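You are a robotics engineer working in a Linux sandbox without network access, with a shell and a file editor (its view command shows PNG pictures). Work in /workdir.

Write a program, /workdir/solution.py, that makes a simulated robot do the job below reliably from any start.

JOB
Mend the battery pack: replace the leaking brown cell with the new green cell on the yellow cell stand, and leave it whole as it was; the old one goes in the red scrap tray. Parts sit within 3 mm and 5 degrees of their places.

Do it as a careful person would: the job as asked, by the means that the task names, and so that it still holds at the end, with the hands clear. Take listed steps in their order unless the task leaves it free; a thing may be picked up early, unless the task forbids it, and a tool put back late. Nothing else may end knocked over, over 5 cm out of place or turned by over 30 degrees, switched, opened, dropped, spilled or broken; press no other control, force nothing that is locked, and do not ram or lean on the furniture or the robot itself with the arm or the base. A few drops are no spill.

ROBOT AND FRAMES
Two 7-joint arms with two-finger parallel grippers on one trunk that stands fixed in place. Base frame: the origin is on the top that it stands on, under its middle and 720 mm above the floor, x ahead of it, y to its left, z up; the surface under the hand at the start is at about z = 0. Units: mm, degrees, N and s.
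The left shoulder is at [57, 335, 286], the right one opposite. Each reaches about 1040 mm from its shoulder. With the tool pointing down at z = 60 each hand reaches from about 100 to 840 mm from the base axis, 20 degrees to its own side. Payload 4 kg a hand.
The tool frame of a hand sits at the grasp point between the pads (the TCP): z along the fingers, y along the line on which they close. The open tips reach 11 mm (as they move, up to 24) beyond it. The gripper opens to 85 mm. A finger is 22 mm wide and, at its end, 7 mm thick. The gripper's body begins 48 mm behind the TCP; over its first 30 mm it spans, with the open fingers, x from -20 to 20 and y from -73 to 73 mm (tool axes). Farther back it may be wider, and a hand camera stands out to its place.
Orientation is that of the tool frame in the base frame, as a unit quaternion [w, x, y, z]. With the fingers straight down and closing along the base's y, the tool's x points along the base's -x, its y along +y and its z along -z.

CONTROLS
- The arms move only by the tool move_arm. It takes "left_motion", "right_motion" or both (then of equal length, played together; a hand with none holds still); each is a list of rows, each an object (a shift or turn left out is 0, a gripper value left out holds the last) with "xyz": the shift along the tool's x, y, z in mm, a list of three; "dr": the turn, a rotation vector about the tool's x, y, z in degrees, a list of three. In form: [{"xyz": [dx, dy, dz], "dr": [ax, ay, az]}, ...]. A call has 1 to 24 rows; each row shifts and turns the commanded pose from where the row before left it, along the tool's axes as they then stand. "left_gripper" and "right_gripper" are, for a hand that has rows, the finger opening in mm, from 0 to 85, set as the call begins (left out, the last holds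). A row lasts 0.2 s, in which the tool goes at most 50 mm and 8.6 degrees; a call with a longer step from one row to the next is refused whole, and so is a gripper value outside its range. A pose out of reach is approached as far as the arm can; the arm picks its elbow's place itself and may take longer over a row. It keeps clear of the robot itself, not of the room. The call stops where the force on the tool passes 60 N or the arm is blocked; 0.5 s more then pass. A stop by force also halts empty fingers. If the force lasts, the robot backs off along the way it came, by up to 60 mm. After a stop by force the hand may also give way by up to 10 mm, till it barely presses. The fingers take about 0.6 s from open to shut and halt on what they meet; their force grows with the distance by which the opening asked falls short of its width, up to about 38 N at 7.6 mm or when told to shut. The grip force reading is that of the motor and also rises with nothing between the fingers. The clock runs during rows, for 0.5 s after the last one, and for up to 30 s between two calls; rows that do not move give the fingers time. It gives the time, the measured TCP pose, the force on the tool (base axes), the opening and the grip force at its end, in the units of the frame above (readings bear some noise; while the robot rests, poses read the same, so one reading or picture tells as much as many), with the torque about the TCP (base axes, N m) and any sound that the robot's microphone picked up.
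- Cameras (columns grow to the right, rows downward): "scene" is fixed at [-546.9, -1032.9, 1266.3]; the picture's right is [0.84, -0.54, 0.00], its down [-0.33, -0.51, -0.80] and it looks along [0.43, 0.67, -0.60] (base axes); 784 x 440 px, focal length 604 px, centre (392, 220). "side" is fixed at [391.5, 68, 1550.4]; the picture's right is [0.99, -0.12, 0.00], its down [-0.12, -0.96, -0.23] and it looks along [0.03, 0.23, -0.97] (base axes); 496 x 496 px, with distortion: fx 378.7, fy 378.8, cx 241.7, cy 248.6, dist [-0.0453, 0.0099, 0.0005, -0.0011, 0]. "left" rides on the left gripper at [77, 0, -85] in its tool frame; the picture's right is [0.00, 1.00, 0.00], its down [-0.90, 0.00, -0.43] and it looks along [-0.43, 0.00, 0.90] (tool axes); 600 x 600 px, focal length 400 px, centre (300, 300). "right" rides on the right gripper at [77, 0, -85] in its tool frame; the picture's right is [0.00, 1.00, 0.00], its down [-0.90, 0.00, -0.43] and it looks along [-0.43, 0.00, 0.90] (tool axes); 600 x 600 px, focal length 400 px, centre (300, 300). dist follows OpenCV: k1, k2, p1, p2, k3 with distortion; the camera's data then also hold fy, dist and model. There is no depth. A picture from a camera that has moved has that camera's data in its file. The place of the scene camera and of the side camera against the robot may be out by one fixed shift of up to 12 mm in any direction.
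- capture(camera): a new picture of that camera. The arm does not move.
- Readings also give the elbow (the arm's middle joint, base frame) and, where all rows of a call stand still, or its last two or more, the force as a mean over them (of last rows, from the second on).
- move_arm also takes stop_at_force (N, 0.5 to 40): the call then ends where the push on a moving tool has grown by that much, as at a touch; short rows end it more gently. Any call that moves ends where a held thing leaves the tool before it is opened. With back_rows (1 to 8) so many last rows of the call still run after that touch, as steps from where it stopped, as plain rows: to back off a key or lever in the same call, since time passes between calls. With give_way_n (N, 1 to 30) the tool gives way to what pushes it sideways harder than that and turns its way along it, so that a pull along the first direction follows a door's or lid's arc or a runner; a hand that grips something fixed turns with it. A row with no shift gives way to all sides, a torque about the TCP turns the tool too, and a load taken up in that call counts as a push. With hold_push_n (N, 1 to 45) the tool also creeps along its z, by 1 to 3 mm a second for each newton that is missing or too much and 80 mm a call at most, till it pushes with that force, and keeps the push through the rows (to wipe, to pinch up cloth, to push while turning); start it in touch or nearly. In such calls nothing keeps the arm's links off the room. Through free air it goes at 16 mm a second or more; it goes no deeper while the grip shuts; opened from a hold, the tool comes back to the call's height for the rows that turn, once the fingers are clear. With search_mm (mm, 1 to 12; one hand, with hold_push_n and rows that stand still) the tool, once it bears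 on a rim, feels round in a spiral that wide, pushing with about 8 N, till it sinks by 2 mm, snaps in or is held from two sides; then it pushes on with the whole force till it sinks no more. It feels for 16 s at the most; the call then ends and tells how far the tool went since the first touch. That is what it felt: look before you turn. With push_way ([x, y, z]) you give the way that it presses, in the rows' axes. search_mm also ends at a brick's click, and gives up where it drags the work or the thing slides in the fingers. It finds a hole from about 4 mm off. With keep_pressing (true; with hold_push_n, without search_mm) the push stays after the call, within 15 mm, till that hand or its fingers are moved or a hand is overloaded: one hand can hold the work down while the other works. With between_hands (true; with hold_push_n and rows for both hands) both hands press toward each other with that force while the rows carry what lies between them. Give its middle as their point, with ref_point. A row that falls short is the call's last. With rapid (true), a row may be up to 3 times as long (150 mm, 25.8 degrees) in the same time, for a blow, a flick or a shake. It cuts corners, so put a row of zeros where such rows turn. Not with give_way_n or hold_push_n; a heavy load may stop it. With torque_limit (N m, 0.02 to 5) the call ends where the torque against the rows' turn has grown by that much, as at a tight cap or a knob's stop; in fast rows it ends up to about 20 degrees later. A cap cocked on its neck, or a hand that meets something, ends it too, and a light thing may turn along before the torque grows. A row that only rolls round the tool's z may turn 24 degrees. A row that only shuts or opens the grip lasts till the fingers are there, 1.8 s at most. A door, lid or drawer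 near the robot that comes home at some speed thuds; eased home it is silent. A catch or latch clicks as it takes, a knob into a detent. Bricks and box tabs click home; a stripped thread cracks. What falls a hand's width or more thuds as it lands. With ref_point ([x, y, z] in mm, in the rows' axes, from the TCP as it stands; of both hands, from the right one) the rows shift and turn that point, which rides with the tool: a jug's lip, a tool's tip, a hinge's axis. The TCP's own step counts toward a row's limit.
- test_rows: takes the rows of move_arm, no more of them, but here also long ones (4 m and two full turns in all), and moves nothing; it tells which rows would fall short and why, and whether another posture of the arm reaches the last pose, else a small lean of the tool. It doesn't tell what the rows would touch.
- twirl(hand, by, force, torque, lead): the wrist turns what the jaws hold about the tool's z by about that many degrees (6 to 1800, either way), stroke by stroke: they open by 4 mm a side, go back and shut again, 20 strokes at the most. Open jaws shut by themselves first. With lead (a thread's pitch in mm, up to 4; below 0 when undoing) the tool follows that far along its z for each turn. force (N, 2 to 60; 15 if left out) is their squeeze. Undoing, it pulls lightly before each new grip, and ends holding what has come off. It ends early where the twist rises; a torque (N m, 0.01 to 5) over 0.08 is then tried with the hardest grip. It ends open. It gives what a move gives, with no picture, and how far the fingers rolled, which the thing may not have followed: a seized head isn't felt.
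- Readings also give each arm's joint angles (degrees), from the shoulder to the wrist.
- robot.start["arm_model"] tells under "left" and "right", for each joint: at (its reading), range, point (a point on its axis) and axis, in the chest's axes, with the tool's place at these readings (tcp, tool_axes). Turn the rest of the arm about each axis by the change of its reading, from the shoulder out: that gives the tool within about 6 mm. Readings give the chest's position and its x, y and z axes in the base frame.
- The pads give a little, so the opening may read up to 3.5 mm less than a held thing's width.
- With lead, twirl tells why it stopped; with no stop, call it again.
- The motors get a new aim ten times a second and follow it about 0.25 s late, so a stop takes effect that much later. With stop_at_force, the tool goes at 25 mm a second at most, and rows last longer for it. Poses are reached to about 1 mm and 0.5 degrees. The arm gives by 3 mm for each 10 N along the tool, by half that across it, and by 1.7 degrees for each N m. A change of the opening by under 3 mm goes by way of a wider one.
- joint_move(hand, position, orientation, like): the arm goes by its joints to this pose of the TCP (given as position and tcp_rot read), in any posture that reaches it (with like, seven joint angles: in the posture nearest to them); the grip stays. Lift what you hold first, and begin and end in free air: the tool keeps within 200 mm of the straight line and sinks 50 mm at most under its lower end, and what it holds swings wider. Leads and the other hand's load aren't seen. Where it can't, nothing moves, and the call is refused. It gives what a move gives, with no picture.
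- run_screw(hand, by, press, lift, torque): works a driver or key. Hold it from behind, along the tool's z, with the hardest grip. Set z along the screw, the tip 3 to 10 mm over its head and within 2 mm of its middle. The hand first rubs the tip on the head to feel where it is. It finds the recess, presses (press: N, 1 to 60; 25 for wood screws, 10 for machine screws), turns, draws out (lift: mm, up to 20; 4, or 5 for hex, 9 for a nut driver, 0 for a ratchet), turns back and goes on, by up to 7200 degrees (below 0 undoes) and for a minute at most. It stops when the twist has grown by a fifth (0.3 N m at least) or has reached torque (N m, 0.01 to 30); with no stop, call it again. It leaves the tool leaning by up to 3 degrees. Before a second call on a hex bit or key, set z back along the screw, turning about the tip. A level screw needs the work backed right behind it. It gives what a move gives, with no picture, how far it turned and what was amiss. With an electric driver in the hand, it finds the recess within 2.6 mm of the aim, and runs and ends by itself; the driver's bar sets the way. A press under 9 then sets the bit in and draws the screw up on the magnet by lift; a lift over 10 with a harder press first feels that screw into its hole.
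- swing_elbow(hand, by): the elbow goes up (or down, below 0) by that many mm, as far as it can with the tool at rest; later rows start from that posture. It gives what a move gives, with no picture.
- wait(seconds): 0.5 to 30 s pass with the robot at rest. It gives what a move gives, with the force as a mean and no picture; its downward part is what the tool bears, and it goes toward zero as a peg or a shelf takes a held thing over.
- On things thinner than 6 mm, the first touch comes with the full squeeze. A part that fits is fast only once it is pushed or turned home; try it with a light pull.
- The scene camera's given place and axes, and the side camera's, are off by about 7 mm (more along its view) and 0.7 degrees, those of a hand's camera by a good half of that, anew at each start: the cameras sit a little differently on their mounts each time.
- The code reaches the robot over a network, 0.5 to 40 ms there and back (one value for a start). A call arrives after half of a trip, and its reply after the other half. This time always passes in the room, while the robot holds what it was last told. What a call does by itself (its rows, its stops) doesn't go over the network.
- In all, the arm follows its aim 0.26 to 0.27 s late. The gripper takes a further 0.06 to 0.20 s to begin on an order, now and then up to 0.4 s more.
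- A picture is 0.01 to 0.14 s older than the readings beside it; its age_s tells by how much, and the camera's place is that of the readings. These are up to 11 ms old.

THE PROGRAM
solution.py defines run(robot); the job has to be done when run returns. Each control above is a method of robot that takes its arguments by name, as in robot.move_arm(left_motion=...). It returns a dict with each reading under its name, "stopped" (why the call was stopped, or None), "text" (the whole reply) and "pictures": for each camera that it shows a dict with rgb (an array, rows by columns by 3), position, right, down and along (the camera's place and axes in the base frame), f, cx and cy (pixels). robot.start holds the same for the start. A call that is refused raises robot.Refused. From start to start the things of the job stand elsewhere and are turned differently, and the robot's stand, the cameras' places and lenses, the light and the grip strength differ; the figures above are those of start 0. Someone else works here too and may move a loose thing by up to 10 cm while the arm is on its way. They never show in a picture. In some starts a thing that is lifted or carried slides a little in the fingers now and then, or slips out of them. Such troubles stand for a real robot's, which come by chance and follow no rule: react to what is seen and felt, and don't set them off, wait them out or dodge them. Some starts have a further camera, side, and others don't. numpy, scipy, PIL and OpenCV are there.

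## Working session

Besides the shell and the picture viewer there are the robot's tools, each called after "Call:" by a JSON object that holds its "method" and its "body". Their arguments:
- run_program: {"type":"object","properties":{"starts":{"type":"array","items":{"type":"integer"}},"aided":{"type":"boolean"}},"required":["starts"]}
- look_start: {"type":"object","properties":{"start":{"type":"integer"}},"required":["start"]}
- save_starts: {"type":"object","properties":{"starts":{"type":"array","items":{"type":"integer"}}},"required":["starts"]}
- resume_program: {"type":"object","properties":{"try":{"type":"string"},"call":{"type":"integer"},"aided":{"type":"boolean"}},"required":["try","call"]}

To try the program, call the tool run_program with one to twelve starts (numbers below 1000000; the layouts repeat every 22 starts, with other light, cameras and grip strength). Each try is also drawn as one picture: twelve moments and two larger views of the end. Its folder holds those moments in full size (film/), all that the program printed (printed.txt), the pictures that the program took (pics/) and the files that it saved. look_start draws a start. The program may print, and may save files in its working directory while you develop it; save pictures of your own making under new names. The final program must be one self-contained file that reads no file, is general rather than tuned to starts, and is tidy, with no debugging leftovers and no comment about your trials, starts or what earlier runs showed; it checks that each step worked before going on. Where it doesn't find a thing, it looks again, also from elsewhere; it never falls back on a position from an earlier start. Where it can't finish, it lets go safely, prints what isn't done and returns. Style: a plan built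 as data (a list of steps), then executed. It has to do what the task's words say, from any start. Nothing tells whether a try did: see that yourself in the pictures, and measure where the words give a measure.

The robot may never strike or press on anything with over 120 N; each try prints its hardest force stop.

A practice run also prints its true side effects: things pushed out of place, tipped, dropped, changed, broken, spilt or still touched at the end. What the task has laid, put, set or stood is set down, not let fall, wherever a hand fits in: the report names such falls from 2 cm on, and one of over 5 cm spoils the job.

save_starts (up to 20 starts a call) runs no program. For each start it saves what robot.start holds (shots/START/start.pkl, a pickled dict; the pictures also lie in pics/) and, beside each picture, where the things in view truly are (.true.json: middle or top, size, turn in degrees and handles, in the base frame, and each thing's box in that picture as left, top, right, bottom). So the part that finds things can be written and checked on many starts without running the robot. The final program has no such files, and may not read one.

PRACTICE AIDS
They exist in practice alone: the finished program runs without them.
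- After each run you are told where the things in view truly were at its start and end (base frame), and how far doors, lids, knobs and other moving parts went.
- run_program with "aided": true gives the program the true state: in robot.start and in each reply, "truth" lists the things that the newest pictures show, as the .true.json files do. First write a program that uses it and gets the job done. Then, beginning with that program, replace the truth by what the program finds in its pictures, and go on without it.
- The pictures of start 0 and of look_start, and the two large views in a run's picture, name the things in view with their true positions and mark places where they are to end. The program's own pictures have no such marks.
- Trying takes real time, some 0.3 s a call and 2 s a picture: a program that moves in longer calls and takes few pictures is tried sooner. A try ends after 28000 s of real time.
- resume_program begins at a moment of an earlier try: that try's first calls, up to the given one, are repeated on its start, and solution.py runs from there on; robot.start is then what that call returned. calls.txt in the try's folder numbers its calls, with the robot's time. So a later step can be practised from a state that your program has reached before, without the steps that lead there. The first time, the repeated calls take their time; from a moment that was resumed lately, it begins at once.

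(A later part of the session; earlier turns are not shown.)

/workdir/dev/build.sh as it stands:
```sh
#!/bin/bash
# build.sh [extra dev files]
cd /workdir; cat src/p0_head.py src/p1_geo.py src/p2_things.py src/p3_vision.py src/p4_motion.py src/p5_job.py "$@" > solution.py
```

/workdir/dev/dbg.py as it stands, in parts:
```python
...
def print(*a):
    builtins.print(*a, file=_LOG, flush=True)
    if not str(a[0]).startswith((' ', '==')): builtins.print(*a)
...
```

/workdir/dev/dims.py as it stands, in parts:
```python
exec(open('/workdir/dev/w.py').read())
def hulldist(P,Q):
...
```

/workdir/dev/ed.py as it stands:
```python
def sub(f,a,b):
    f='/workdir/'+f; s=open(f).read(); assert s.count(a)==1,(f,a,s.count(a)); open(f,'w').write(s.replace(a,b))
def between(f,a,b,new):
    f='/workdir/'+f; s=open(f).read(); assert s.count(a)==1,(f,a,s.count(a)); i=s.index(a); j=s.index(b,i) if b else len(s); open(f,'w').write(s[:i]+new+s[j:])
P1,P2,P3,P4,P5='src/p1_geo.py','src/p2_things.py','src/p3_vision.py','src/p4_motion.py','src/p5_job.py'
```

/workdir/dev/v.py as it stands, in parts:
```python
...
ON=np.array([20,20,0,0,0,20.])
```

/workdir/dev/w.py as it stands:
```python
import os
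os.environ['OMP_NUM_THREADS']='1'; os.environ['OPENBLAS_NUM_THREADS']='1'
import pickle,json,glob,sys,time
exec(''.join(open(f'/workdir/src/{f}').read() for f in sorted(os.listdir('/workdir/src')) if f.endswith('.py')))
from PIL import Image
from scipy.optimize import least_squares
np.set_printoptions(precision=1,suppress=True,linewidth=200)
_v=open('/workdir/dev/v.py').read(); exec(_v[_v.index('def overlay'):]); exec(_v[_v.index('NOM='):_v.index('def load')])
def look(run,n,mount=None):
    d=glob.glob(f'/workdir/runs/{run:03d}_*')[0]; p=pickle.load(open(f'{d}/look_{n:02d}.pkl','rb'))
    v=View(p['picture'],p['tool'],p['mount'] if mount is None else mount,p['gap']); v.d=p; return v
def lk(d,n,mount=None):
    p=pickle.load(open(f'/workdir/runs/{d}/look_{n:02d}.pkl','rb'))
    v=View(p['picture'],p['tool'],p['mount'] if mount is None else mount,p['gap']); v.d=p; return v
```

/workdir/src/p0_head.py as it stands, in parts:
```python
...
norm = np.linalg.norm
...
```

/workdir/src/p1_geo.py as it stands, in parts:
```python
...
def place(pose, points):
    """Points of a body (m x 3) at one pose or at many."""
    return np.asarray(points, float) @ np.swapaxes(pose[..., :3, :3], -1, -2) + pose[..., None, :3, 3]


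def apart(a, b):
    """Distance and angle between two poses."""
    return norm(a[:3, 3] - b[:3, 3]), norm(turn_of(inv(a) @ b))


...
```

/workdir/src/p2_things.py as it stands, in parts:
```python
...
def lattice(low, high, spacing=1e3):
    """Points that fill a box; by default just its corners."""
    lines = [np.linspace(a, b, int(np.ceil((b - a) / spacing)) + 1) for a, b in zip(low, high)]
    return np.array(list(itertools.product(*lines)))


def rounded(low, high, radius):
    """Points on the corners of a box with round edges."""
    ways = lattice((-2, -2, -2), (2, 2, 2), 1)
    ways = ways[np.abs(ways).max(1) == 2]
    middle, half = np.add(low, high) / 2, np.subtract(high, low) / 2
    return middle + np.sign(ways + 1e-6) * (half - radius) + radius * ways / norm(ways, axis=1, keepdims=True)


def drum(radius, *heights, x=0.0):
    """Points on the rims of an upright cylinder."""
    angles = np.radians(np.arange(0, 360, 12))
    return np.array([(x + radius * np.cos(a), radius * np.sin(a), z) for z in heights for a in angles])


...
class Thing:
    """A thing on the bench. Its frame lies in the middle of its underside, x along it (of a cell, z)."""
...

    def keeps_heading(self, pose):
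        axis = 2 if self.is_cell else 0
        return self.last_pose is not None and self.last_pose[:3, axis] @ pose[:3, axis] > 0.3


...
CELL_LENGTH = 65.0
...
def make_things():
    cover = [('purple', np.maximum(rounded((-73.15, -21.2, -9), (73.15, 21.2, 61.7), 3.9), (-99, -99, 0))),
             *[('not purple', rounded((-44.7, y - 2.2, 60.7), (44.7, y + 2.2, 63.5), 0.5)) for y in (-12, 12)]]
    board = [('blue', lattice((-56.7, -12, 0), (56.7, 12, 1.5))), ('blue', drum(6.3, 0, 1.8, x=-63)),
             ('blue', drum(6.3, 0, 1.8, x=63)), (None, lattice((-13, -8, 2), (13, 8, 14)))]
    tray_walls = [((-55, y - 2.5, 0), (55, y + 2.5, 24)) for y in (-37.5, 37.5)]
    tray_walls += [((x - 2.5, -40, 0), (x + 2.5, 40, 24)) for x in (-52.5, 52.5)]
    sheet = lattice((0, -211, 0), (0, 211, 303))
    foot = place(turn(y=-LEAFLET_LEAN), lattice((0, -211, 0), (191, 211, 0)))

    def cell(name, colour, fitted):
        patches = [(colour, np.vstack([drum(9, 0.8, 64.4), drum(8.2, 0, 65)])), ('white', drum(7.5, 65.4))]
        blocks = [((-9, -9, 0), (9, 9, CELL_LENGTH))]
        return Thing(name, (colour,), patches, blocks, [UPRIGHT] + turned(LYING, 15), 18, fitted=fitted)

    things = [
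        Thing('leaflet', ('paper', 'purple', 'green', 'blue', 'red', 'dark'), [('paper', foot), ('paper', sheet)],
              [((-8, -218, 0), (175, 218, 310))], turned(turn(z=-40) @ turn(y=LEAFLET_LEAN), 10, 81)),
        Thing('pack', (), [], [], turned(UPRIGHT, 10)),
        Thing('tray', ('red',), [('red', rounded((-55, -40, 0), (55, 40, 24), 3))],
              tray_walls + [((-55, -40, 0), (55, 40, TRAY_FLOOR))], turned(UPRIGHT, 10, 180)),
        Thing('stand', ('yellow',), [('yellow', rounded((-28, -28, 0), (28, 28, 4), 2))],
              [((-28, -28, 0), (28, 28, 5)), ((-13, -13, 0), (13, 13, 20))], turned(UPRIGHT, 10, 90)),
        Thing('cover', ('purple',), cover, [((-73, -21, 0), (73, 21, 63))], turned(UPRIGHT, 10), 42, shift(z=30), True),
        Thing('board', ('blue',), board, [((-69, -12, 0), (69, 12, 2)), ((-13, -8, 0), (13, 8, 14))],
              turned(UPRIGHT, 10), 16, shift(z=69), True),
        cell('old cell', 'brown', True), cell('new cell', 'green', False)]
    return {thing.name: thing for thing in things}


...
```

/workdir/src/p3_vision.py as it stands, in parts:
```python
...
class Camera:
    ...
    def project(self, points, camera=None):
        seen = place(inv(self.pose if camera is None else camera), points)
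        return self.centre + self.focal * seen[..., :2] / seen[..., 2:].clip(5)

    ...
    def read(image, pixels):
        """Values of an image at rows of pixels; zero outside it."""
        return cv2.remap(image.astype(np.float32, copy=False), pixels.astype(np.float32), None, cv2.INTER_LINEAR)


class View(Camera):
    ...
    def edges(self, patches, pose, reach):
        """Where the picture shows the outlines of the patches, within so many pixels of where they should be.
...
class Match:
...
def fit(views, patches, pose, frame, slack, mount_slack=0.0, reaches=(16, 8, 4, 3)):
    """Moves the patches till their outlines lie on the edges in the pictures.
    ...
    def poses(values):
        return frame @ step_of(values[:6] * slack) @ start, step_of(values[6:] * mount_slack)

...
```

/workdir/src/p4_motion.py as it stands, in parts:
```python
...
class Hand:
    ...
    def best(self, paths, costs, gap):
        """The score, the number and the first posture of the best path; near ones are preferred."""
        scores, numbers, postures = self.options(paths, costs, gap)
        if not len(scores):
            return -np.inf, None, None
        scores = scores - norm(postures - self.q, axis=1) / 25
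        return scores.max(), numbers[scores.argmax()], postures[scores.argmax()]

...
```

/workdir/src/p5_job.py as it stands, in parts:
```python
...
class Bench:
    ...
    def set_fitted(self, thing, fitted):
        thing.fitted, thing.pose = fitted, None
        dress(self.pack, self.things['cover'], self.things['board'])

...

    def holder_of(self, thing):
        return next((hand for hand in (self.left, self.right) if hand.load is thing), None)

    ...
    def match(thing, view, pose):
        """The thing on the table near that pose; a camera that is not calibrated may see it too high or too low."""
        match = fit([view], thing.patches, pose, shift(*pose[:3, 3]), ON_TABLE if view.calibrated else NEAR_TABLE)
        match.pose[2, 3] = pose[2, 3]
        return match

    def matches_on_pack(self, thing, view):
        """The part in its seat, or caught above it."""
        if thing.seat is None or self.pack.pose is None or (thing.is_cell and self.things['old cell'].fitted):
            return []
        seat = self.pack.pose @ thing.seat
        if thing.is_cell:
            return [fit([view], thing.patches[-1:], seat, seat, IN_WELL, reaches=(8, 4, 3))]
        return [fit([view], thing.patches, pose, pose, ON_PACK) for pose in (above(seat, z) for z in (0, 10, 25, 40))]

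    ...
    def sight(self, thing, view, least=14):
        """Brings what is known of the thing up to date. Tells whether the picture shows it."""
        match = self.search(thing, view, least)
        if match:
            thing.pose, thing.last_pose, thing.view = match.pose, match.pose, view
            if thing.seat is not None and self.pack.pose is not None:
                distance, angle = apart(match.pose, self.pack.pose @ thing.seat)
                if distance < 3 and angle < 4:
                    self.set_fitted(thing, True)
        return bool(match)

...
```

View /workdir/dev/m.png

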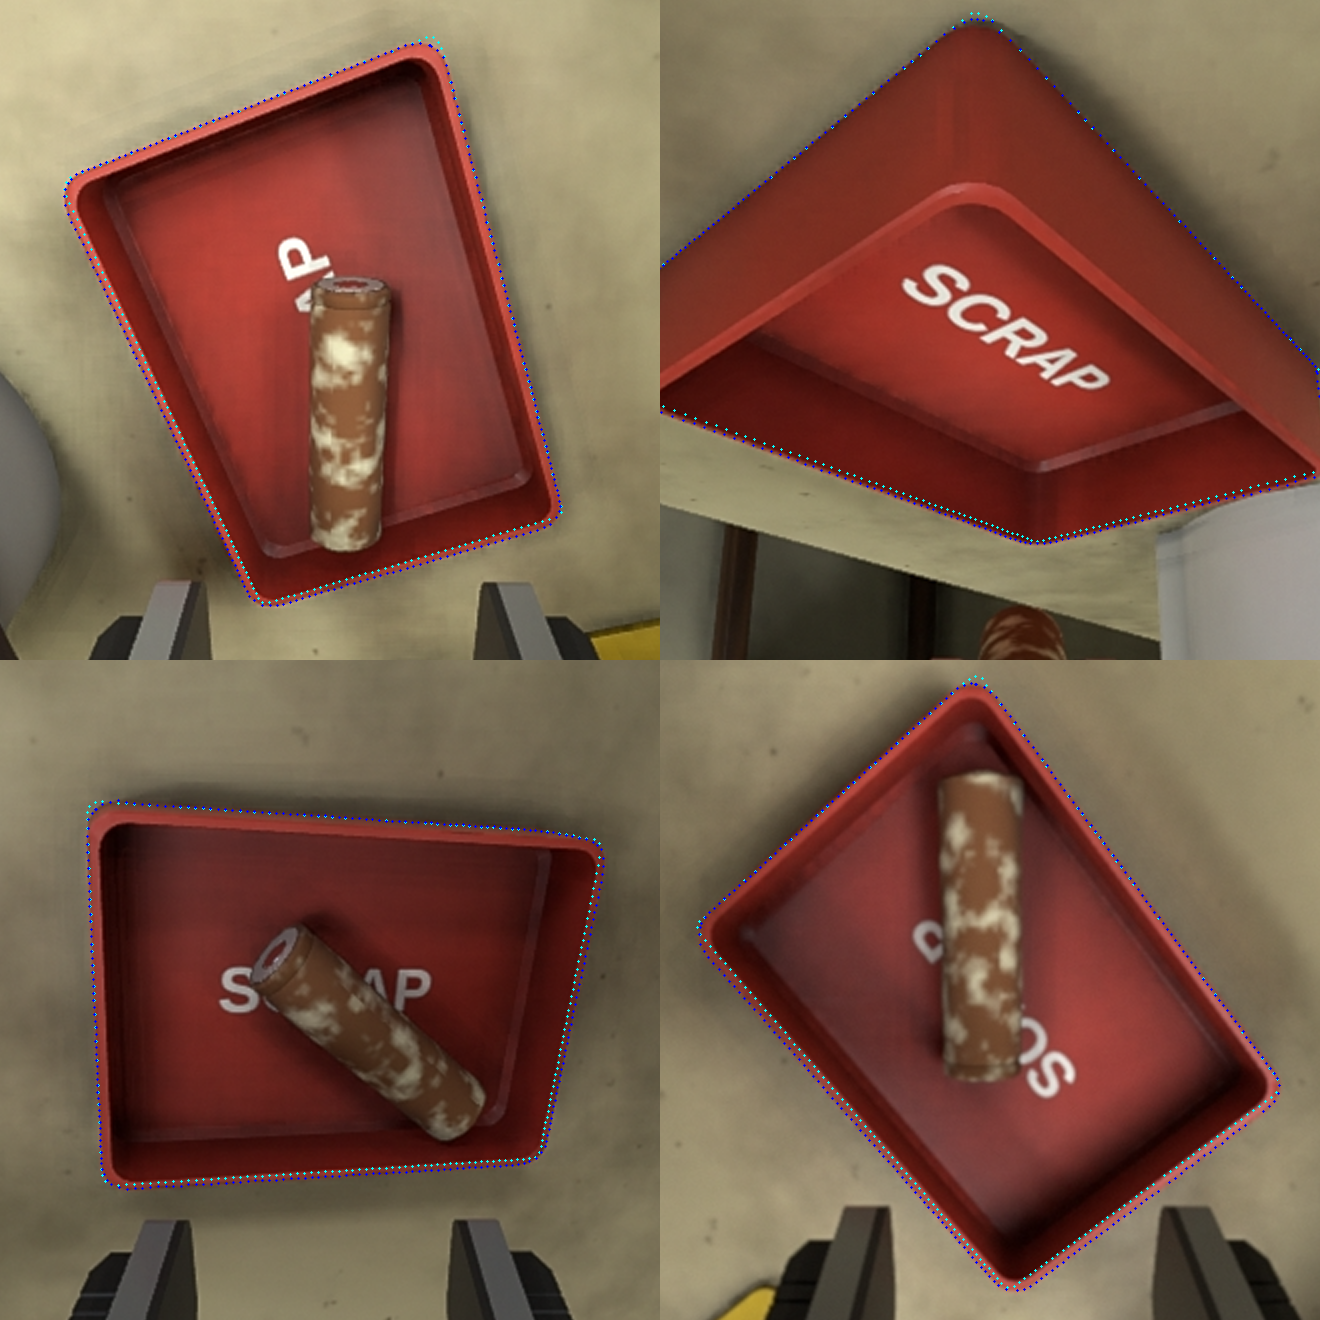

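```bash
cd /workdir && cat > dev/t.py <<'E'
exec(open('/workdir/dev/w.py').read())
T=make_things()
V=[lk(d,n) for d,n in (('022_start4',17),('022_start7',17),('022_start7',16),('022_start4',16),('022_start8',18),('022_start8',17),('022_start1',17),('022_start1',16))]
def tray(a,b,r,h,t): return np.vstack([np.vstack([drum(r,h),drum(r-t,0)])+(x*(a-r),y*(b-r),0) for x in(-1,1) for y in(-1,1)])
def sc(p):
    s=[]
    for v in V:
        P=[('red',tray(*p))]; m=fit([v],P,v.d['poses']['tray'],v.d['poses']['tray'],ON,reaches=(8,4,3)); e=v.edges(P,m.pose,4); e=e[e[:,7]>0]
        s.append((np.abs(((v.project(place(m.pose,e[:,:3]))-e[:,5:7])*e[:,3:5]).sum(1)).clip(0,3).mean(),m.share))
    return np.mean(s,0)
p=np.array([55,40,6,24,0.]); best=sc(p); print(best)
for st in (1,.5,.25):
    for _ in range(2):
        for i in range(5):
            for s in(-1,1):
                q=p.copy(); q[i]+=s*st; r=sc(q)
                if r[0]<best[0]: best,p=r,q
    print(p.tolist(),best.tolist())
E
python dev/t.py
```

```text
[0.4 1. ]
[55.0, 40.0, 6.0, 24.0, 1.0] [0.36316125602387445, 0.9414473684210526]
[55.0, 40.0, 5.5, 24.0, 0.5] [0.3380758977946219, 0.9774103682170543]
[55.0, 40.0, 5.5, 24.0, 0.5] [0.3380758977946219, 0.9774103682170543]
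```

```bash
cd /workdir && cat > dev/t.py <<'E'
exec(open('/workdir/dev/ed.py').read())
sub(P2,"""Thing('tray', ('red',), [('red', rounded((-55, -40, 0), (55, 40, 24), 3))],""","""Thing('tray', ('red',), [('red', tray)],""")
sub(P2,"""    tray_walls = [((-55""","""    tray = np.vstack([drum(5.5, 0, 24) + corner for corner in lattice((-49.5, -34.5, 0), (49.5, 34.5, 0))])
    tray_walls = [((-55""")
sub(P2,"""    def keeps_heading(self, pose):""","""    def offset(self, pose, other):
        \"\"\"How far the ends of the thing are apart between the two poses.\"\"\"
        ends = [(0, 0, 0), (0, 0, CELL_LENGTH)] if self.is_cell else [(-60, 0, 0), (60, 0, 0)]
        return norm(place(pose, ends) - place(other, ends), axis=1).max()

    def keeps_heading(self, pose):""")
sub(P5,"""            if thing.seat is not None and self.pack.pose is not None:
                distance, angle = apart(match.pose, self.pack.pose @ thing.seat)
                if distance < 3 and angle < 4:
                    self.set_fitted(thing, True)
""","""            if self.has_seat(thing) and thing.offset(match.pose, self.pack.pose @ thing.seat) < 4.5:
                self.set_fitted(thing, True)
""")
sub(P5,"""        if thing.seat is None or self.pack.pose is None or (thing.is_cell and self.things['old cell'].fitted):
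            return []
""","""        if not self.has_seat(thing) or (thing.is_cell and self.things['old cell'].fitted):
            return []
""")
sub(P5,"""    def holder_of(self, thing):""","""    def has_seat(self, thing):
        return thing.seat is not None and self.pack.pose is not None

    def holder_of(self, thing):""")
E
python dev/t.py; dev/build.sh dev/dbg.py; python dev/fake.py 4
```

```text
raise the hands: cpu 0.0 sim 4
find the things on the bench: cpu 0.1 sim 7
calibrate the hand camera: cpu 0.5 sim 19
look at the new cell: cpu 0.3 sim 5
take the cover off: cpu 13.2 sim 94
take the contact board off: cpu 2.8 sim 31
find the leaking cell: cpu 0.6 sim 11
put the leaking cell in the scrap tray: cpu 1.3 sim 31
fit the new cell: cpu 0.9 sim 33
fit the contact board: cpu 0.4 sim 24
fit the cover: cpu 2.6 sim 39
press the cover home and try it: cpu 0.6 sim 15
take the hands away: cpu 0.4 sim 7
4 cpu24 sim320 c153 p28 hold56 l^cover:36 v355,-175l36t0 r^board:12 v55,125l12t0 r^old:25 v119,-28l37t62 r^new:13 v121,211l13t0 r^board:12 v99,217l12t0 r^cover:0 v99,217l0t0 r^cover:0 v99,217l0t0
```

Call:
{"method": "run_program", "body": {"starts": [24,28,31,32,34,35,36,38], "aided": true}}

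```text
start 24: the program ran to its end; ended at 389 s after 216 calls; force stops 0; side effects: none; picture: runs/023_start24/film.png
truly, at the start (base frame, mm): battery pack case middle [171.0, 113.0, 39.0], turned -45.0 degrees; green cell middle [285.0, -137.0, 9.0], turned -153.0 degrees; pack cover middle [159.0, 125.0, 61.0], turned -45.0 degrees; red scrap tray top [60.0, -170.0, 3.0], turned -90.0 degrees; leaflet middle [401.0, 191.0, 133.0], turned -95.0 degrees; yellow cell stand middle [233.0, -94.0, 10.0], turned -61.0 degrees
truly, at the end (base frame, mm): battery pack case middle [171.0, 112.0, 39.0], turned -45.0 degrees; green cell middle [176.0, 108.0, 37.0], turned -138.0 degrees; pack cover middle [159.0, 124.0, 61.0], turned -45.0 degrees; leaking brown cell middle [50.0, -181.0, 12.0], turned 142.0 degrees; red scrap tray top [60.0, -170.0, 3.0], turned -90.0 degrees; parts washing cup middle [320.0, -560.0, 25.0], turned 90.0 degrees; cleaning alcohol bottle middle [280.0, -660.0, 58.0], turned 90.0 degrees; dusting brush middle [148.0, -515.0, 4.0], turned 10.0 degrees; blackened fuse middle [150.0, -400.0, 3.0], turned 100.0 degrees
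truly, parts that move: spares drawer slides from 0 (shut) to 280 (open) mm: 0 at the start, 0 to 0 on the way, 0 at the end; tool drawer slides from 0 (shut) to 280 (open) mm: 0 at the start, 0 to 0 on the way, 0 at the end
The pack is mended.

start 28: the program ran to its end; ended at 363 s after 186 calls; force stops 0; side effects: none; picture: runs/023_start28/film.png
truly, at the start (base frame, mm): battery pack case middle [111.0, 196.0, 39.0], turned -20.0 degrees; green cell middle [120.0, -105.0, 33.0], turned -9.0 degrees; pack cover middle [95.0, 202.0, 61.0], turned -20.0 degrees; red scrap tray top [168.0, 29.0, 3.0], turned 172.0 degrees; leaflet middle [408.0, 66.0, 133.0], turned -91.0 degrees; red scrap tray middle [168.0, 29.0, 12.0], turned 172.0 degrees; yellow cell stand middle [180.0, -125.0, 10.0], turned -90.0 degrees; soldering station switch middle [764.0, 669.0, 47.0], slid to 0.0 (shut 0.0, open 8.0)
truly, at the end (base frame, mm): battery pack case middle [112.0, 199.0, 39.0], turned -20.0 degrees; green cell middle [53.0, 220.0, 37.0], turned -20.0 degrees; green cell middle [74.0, 212.0, 37.0], turned -20.0 degrees; green cell middle [96.0, 204.0, 37.0], turned -20.0 degrees; green cell middle [118.0, 197.0, 37.0], turned -98.0 degrees; green cell middle [139.0, 189.0, 37.0], turned -20.0 degrees; blue contact board middle [96.0, 205.0, 76.0], turned -20.0 degrees; pack cover middle [96.0, 205.0, 61.0], turned -20.0 degrees; leaking brown cell middle [152.0, 39.0, 12.0], turned 82.0 degrees; red scrap tray top [168.0, 29.0, 3.0], turned 172.0 degrees; parts washing cup middle [320.0, -560.0, 25.0], turned 90.0 degrees; dusting brush middle [148.0, -515.0, 4.0], turned 10.0 degrees; blackened fuse middle [150.0, -400.0, 3.0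], turned 100.0 degrees
truly, parts that move: soldering station switch slides from 0 (shut) to 8 (open) mm: 0 at the start, 0 to 0 on the way, 0 at the end; spares drawer slides from 0 (shut) to 280 (open) mm: 0 at the start, 0 to 0 on the way, 0 at the end
The pack is mended.

start 31: the program ran to its end; ended at 383 s after 200 calls; force stops 0; side effects: none; picture: runs/023_start31/film.png
truly, at the start (base frame, mm): battery pack case middle [166.0, 158.0, 39.0], turned -40.0 degrees; green cell middle [217.0, -28.0, 33.0], turned -65.0 degrees; pack cover middle [152.0, 170.0, 61.0], turned -40.0 degrees; red scrap tray top [60.0, -170.0, 3.0], turned -90.0 degrees; leaflet middle [383.0, 78.0, 133.0], turned -87.0 degrees; soldering station plug middle [774.0, 500.0, 20.0], turned 90.0 degrees; soldering station switch middle [764.0, 669.0, 47.0], slid to 0.0 (shut 0.0, open 8.0); soldering station cord middle [818.0, 515.0, 38.0]; soldering station middle [788.0, 635.0, 12.0], turned 180.0 degrees; soldering heat dial middle [808.0, 667.0, 48.0], turned to 0.0 degrees (shut 0.0, open 120.0); yellow cell stand middle [180.0, -125.0, 10.0], turned -90.0 degrees; film-wrapped thermostat middle [904.0, 619.0, 76.0], turned 94.0 degrees
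truly, at the end (base frame, mm): battery pack case middle [166.0, 157.0, 39.0], turned -40.0 degrees; green cell middle [171.0, 154.0, 37.0], turned -123.0 degrees; pack cover middle [153.0, 169.0, 61.0], turned -40.0 degrees; leaking brown cell middle [52.0, -186.0, 12.0], turned -40.0 degrees; red scrap tray top [60.0, -170.0, 3.0], turned -90.0 degrees; parts washing cup middle [320.0, -560.0, 25.0], turned 90.0 degrees; dusting brush middle [148.0, -515.0, 4.0], turned 10.0 degrees; blackened fuse middle [150.0, -400.0, 3.0], turned 100.0 degrees
truly, parts that move: soldering station switch slides from 0 (shut) to 8 (open) mm: 0 at the start, 0 to 0 on the way, 0 at the end; soldering heat dial turns from 0 (shut) to 120 (open) degrees: 0 at the start, 0 to 0 on the way, 0 at the end; spares drawer slides from 0 (shut) to 280 (open) mm: 0 at the start, 0 to 0 on the way, 0 at the end; tool drawer slides from 0 (shut) to 280 (open) mm: 0 at the start, 0 to 0 on the way, 0 at the end
fit the cover: the right arm has lost the cover
The pack is mended.

start 32: the program ran to its end; ended at 364 s after 188 calls; force stops 0; side effects: none; picture: runs/023_start32/film.png
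truly, at the start (base frame, mm): battery pack case middle [115.0, 178.0, 39.0], turned -128.0 degrees; green cell middle [193.0, 14.0, 33.0], turned 151.0 degrees; pack cover middle [126.0, 192.0, 61.0], turned -128.0 degrees; red scrap tray top [60.0, -170.0, 3.0], turned -90.0 degrees; leaflet middle [359.0, 84.0, 133.0], turned -94.0 degrees; yellow cell stand middle [180.0, -125.0, 10.0], turned -90.0 degrees
truly, at the end (base frame, mm): battery pack case middle [115.0, 179.0, 39.0], turned -128.0 degrees; green cell middle [111.0, 175.0, 37.0], turned -157.0 degrees; pack cover middle [126.0, 193.0, 61.0], turned -129.0 degrees; leaking brown cell middle [52.0, -185.0, 12.0], turned -39.0 degrees; red scrap tray top [60.0, -170.0, 3.0], turned -90.0 degrees; alcohol bottle cap middle [280.0, -660.0, 117.0], turned 90.0 degrees; parts washing cup middle [320.0, -560.0, 25.0], turned 90.0 degrees; cleaning alcohol bottle middle [280.0, -660.0, 58.0], turned 90.0 degrees; dusting brush middle [148.0, -515.0, 4.0], turned 10.0 degrees; blackened fuse middle [150.0, -400.0, 3.0], turned 100.0 degrees
truly, parts that move: spares drawer slides from 0 (shut) to 280 (open) mm: 0 at the start, 0 to 0 on the way, 0 at the end; tool drawer slides from 0 (shut) to 280 (open) mm: 0 at the start, 0 to 0 on the way, 0 at the end
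take the cover off: the left arm finds no clear way
The pack is mended.

start 34: the program ran to its end; ended at 413 s after 199 calls; force stops 0; side effects: none; picture: runs/023_start34/film.png
truly, at the start (base frame, mm): battery pack case middle [150.0, 110.0, 39.0], turned -73.0 degrees; green cell middle [103.0, -68.0, 9.0], turned -108.0 degrees; pack cover middle [145.0, 127.0, 61.0], turned -73.0 degrees; red scrap tray top [60.0, -170.0, 3.0], turned -90.0 degrees; leaflet middle [325.0, 128.0, 133.0], turned -90.0 degrees; yellow cell stand middle [157.0, -112.0, 10.0], turned -111.0 degrees; soldering station plug middle [774.0, 500.0, 20.0], turned 90.0 degrees; red scrap tray middle [60.0, -170.0, 12.0], turned -90.0 degrees; soldering station switch middle [764.0, 669.0, 47.0], slid to 0.0 (shut 0.0, open 8.0)
truly, at the end (base frame, mm): battery pack case middle [150.0, 111.0, 39.0], turned -73.0 degrees; green cell middle [132.0, 171.0, 37.0], turned -73.0 degrees; green cell middle [138.0, 149.0, 37.0], turned -73.0 degrees; green cell middle [145.0, 127.0, 37.0], turned -73.0 degrees; green cell middle [228.0, -415.0, 9.0], turned 69.0 degrees; green cell middle [158.0, 83.0, 37.0], turned -73.0 degrees; blue contact board middle [29.0, 150.0, 7.0], turned -60.0 degrees; pack cover middle [330.0, -200.0, 31.0], turned 0.0 degrees; leaking brown cell middle [50.0, -183.0, 12.0], turned -38.0 degrees; red scrap tray top [59.0, -170.0, 3.0], turned -90.0 degrees; alcohol bottle cap middle [280.0, -660.0, 117.0], turned 90.0 degrees; parts washing cup middle [320.0, -560.0, 25.0], turned 90.0 degrees; cleaning alcohol bottle middle [280.0, -660.0, 58.0], turned 90.0 degrees; dusting brush middle [148.0, -515.0, 4.0], turned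 10.0 degrees; blackened fuse middle [150.0, -400.0, 3.0], turned 100.0 degrees
truly, parts that move: soldering station switch slides from 0 (shut) to 8 (open) mm: 0 at the start, 0 to 0 on the way, 0 at the end; spares drawer slides from 0 (shut) to 280 (open) mm: 0 at the start, 0 to 0 on the way, 0 at the end; tool drawer slides from 0 (shut) to 280 (open) mm: 0 at the start, 0 to 0 on the way, 0 at the end
fit the new cell: the right arm has lost the new cell
fit the new cell: the right arm refuses: it found no way there; nothing moved
fit the new cell: the right arm refuses: it found no way there; nothing moved
fit the new cell: the right arm has lost the new cell
fit the new cell: not found: new cell
fit the new cell: not found: new cell
Not done: fit the new cell; fit the contact board; fit the cover; press the cover home and try it; take the hands away

start 35: the program ran to its end; ended at 358 s after 208 calls; force stops 0; side effects: none; picture: runs/023_start35/film.png
truly, at the start (base frame, mm): battery pack case middle [150.0, 27.0, 39.0], turned -126.0 degrees; green cell middle [322.0, -89.0, 33.0], turned 21.0 degrees; pack cover middle [161.0, 41.0, 61.0], turned -126.0 degrees; red scrap tray top [60.0, -170.0, 3.0], turned -90.0 degrees; leaflet middle [389.0, 172.0, 133.0], turned -103.0 degrees; parts washing cup middle [320.0, -560.0, 25.0], turned 90.0 degrees; yellow cell stand middle [180.0, -125.0, 10.0], turned -90.0 degrees
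truly, at the end (base frame, mm): battery pack case middle [154.0, 28.0, 39.0], turned -125.0 degrees; green cell middle [151.0, 23.0, 37.0], turned 140.0 degrees; pack cover middle [164.0, 43.0, 61.0], turned -124.0 degrees; leaking brown cell middle [53.0, -188.0, 12.0], turned -40.0 degrees; red scrap tray top [60.0, -170.0, 3.0], turned -90.0 degrees; alcohol bottle cap middle [280.0, -660.0, 117.0], turned 90.0 degrees; parts washing cup middle [320.0, -560.0, 25.0], turned 90.0 degrees; cleaning alcohol bottle middle [280.0, -660.0, 58.0], turned 90.0 degrees; dusting brush middle [148.0, -515.0, 4.0], turned 10.0 degrees; blackened fuse middle [150.0, -400.0, 3.0], turned 100.0 degrees
truly, parts that move: spares drawer slides from 0 (shut) to 280 (open) mm: 0 at the start, 0 to 0 on the way, 0 at the end; tool drawer slides from 0 (shut) to 280 (open) mm: 0 at the start, 0 to 0 on the way, 0 at the end
fit the contact board: the board does not find its seat
The pack is mended.

start 36: the program ran to its end; ended at 414 s after 214 calls; force stops 0; side effects: none; picture: runs/023_start36/film.png
truly, at the start (base frame, mm): battery pack case middle [111.0, 94.0, 39.0], turned -78.0 degrees; green cell middle [177.0, -189.0, 33.0], turned 112.0 degrees; pack cover middle [108.0, 111.0, 61.0], turned -78.0 degrees; red scrap tray top [60.0, -170.0, 3.0], turned -90.0 degrees; leaflet middle [311.0, 147.0, 133.0], turned -97.0 degrees; soldering station plug middle [774.0, 500.0, 20.0], turned 90.0 degrees; soldering station cord middle [818.0, 515.0, 38.0]; yellow cell stand middle [180.0, -125.0, 10.0], turned -90.0 degrees
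truly, at the end (base frame, mm): battery pack case middle [110.0, 95.0, 39.0], turned -78.0 degrees; green cell middle [110.0, 90.0, 37.0], turned 165.0 degrees; pack cover middle [106.0, 112.0, 61.0], turned -79.0 degrees; leaking brown cell middle [52.0, -186.0, 12.0], turned 140.0 degrees; red scrap tray top [60.0, -170.0, 3.0], turned -90.0 degrees; alcohol bottle cap middle [280.0, -660.0, 117.0], turned 90.0 degrees; parts washing cup middle [320.0, -560.0, 25.0], turned 90.0 degrees; cleaning alcohol bottle middle [280.0, -660.0, 58.0], turned 90.0 degrees; dusting brush middle [148.0, -515.0, 4.0], turned 10.0 degrees; blackened fuse middle [150.0, -400.0, 3.0], turned 100.0 degrees
truly, parts that move: spares drawer slides from 0 (shut) to 280 (open) mm: 0 at the start, 0 to 0 on the way, 0 at the end; tool drawer slides from 0 (shut) to 280 (open) mm: 0 at the start, 0 to 0 on the way, 0 at the end
put the leaking cell in the scrap tray: the old cell is not where it was
The pack is mended.

start 38: the program ran to its end; ended at 143 s after 63 calls; force stops 0; side effects: none; picture: runs/023_start38/film.png
truly, at the start (base frame, mm): battery pack case middle [101.0, 159.0, 39.0], turned -175.0 degrees; green cell middle [234.0, 111.0, 33.0], turned -27.0 degrees; pack cover middle [118.0, 160.0, 61.0], turned -175.0 degrees; red scrap tray top [60.0, -170.0, 3.0], turned -90.0 degrees; leaflet middle [402.0, 185.0, 133.0], turned -87.0 degrees; yellow cell stand middle [180.0, -125.0, 10.0], turned -90.0 degrees; soldering station switch middle [764.0, 669.0, 47.0], slid to 0.0 (shut 0.0, open 8.0)
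truly, at the end (base frame, mm): battery pack case middle [101.0, 159.0, 39.0], turned -175.0 degrees; green cell middle [164.0, 164.0, 37.0], turned -176.0 degrees; green cell middle [141.0, 162.0, 37.0], turned -176.0 degrees; green cell middle [118.0, 160.0, 37.0], turned -176.0 degrees; green cell middle [234.0, 111.0, 33.0], turned -27.0 degrees; green cell middle [72.0, 157.0, 37.0], turned -176.0 degrees; blue contact board middle [117.0, 160.0, 76.0], turned -175.0 degrees; pack cover middle [181.0, 25.0, 31.0], turned 150.0 degrees; leaking brown cell middle [95.0, 159.0, 37.0], turned -176.0 degrees; red scrap tray top [60.0, -170.0, 3.0], turned -90.0 degrees; alcohol bottle cap middle [280.0, -660.0, 117.0], turned 90.0 degrees; parts washing cup middle [320.0, -560.0, 25.0], turned 90.0 degrees; cleaning alcohol bottle middle [280.0, -660.0, 58.0], turned 90.0 degrees; dusting brush middle [148.0, -515.0, 4.0], turned 10.0 degrees
truly, parts that move: soldering station switch slides from 0 (shut) to 8 (open) mm: 0 at the start, 0 to 0 on the way, 0 at the end; spares drawer slides from 0 (shut) to 280 (open) mm: 0 at the start, 0 to 0 on the way, 0 at the end
take the cover off: the right arm finds no clear way
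take the cover off: the right arm finds no clear way
take the cover off: the right arm finds no clear way
take the cover off: the right arm finds no clear way
take the cover off: the right arm finds no clear way
take the cover off: the right arm finds no clear way
Not done: take the cover off; take the contact board off; find the leaking cell; put the leaking cell in the scrap tray; fit the new cell; fit the contact board; fit the cover; press the cover home and try it; take the hands away
```

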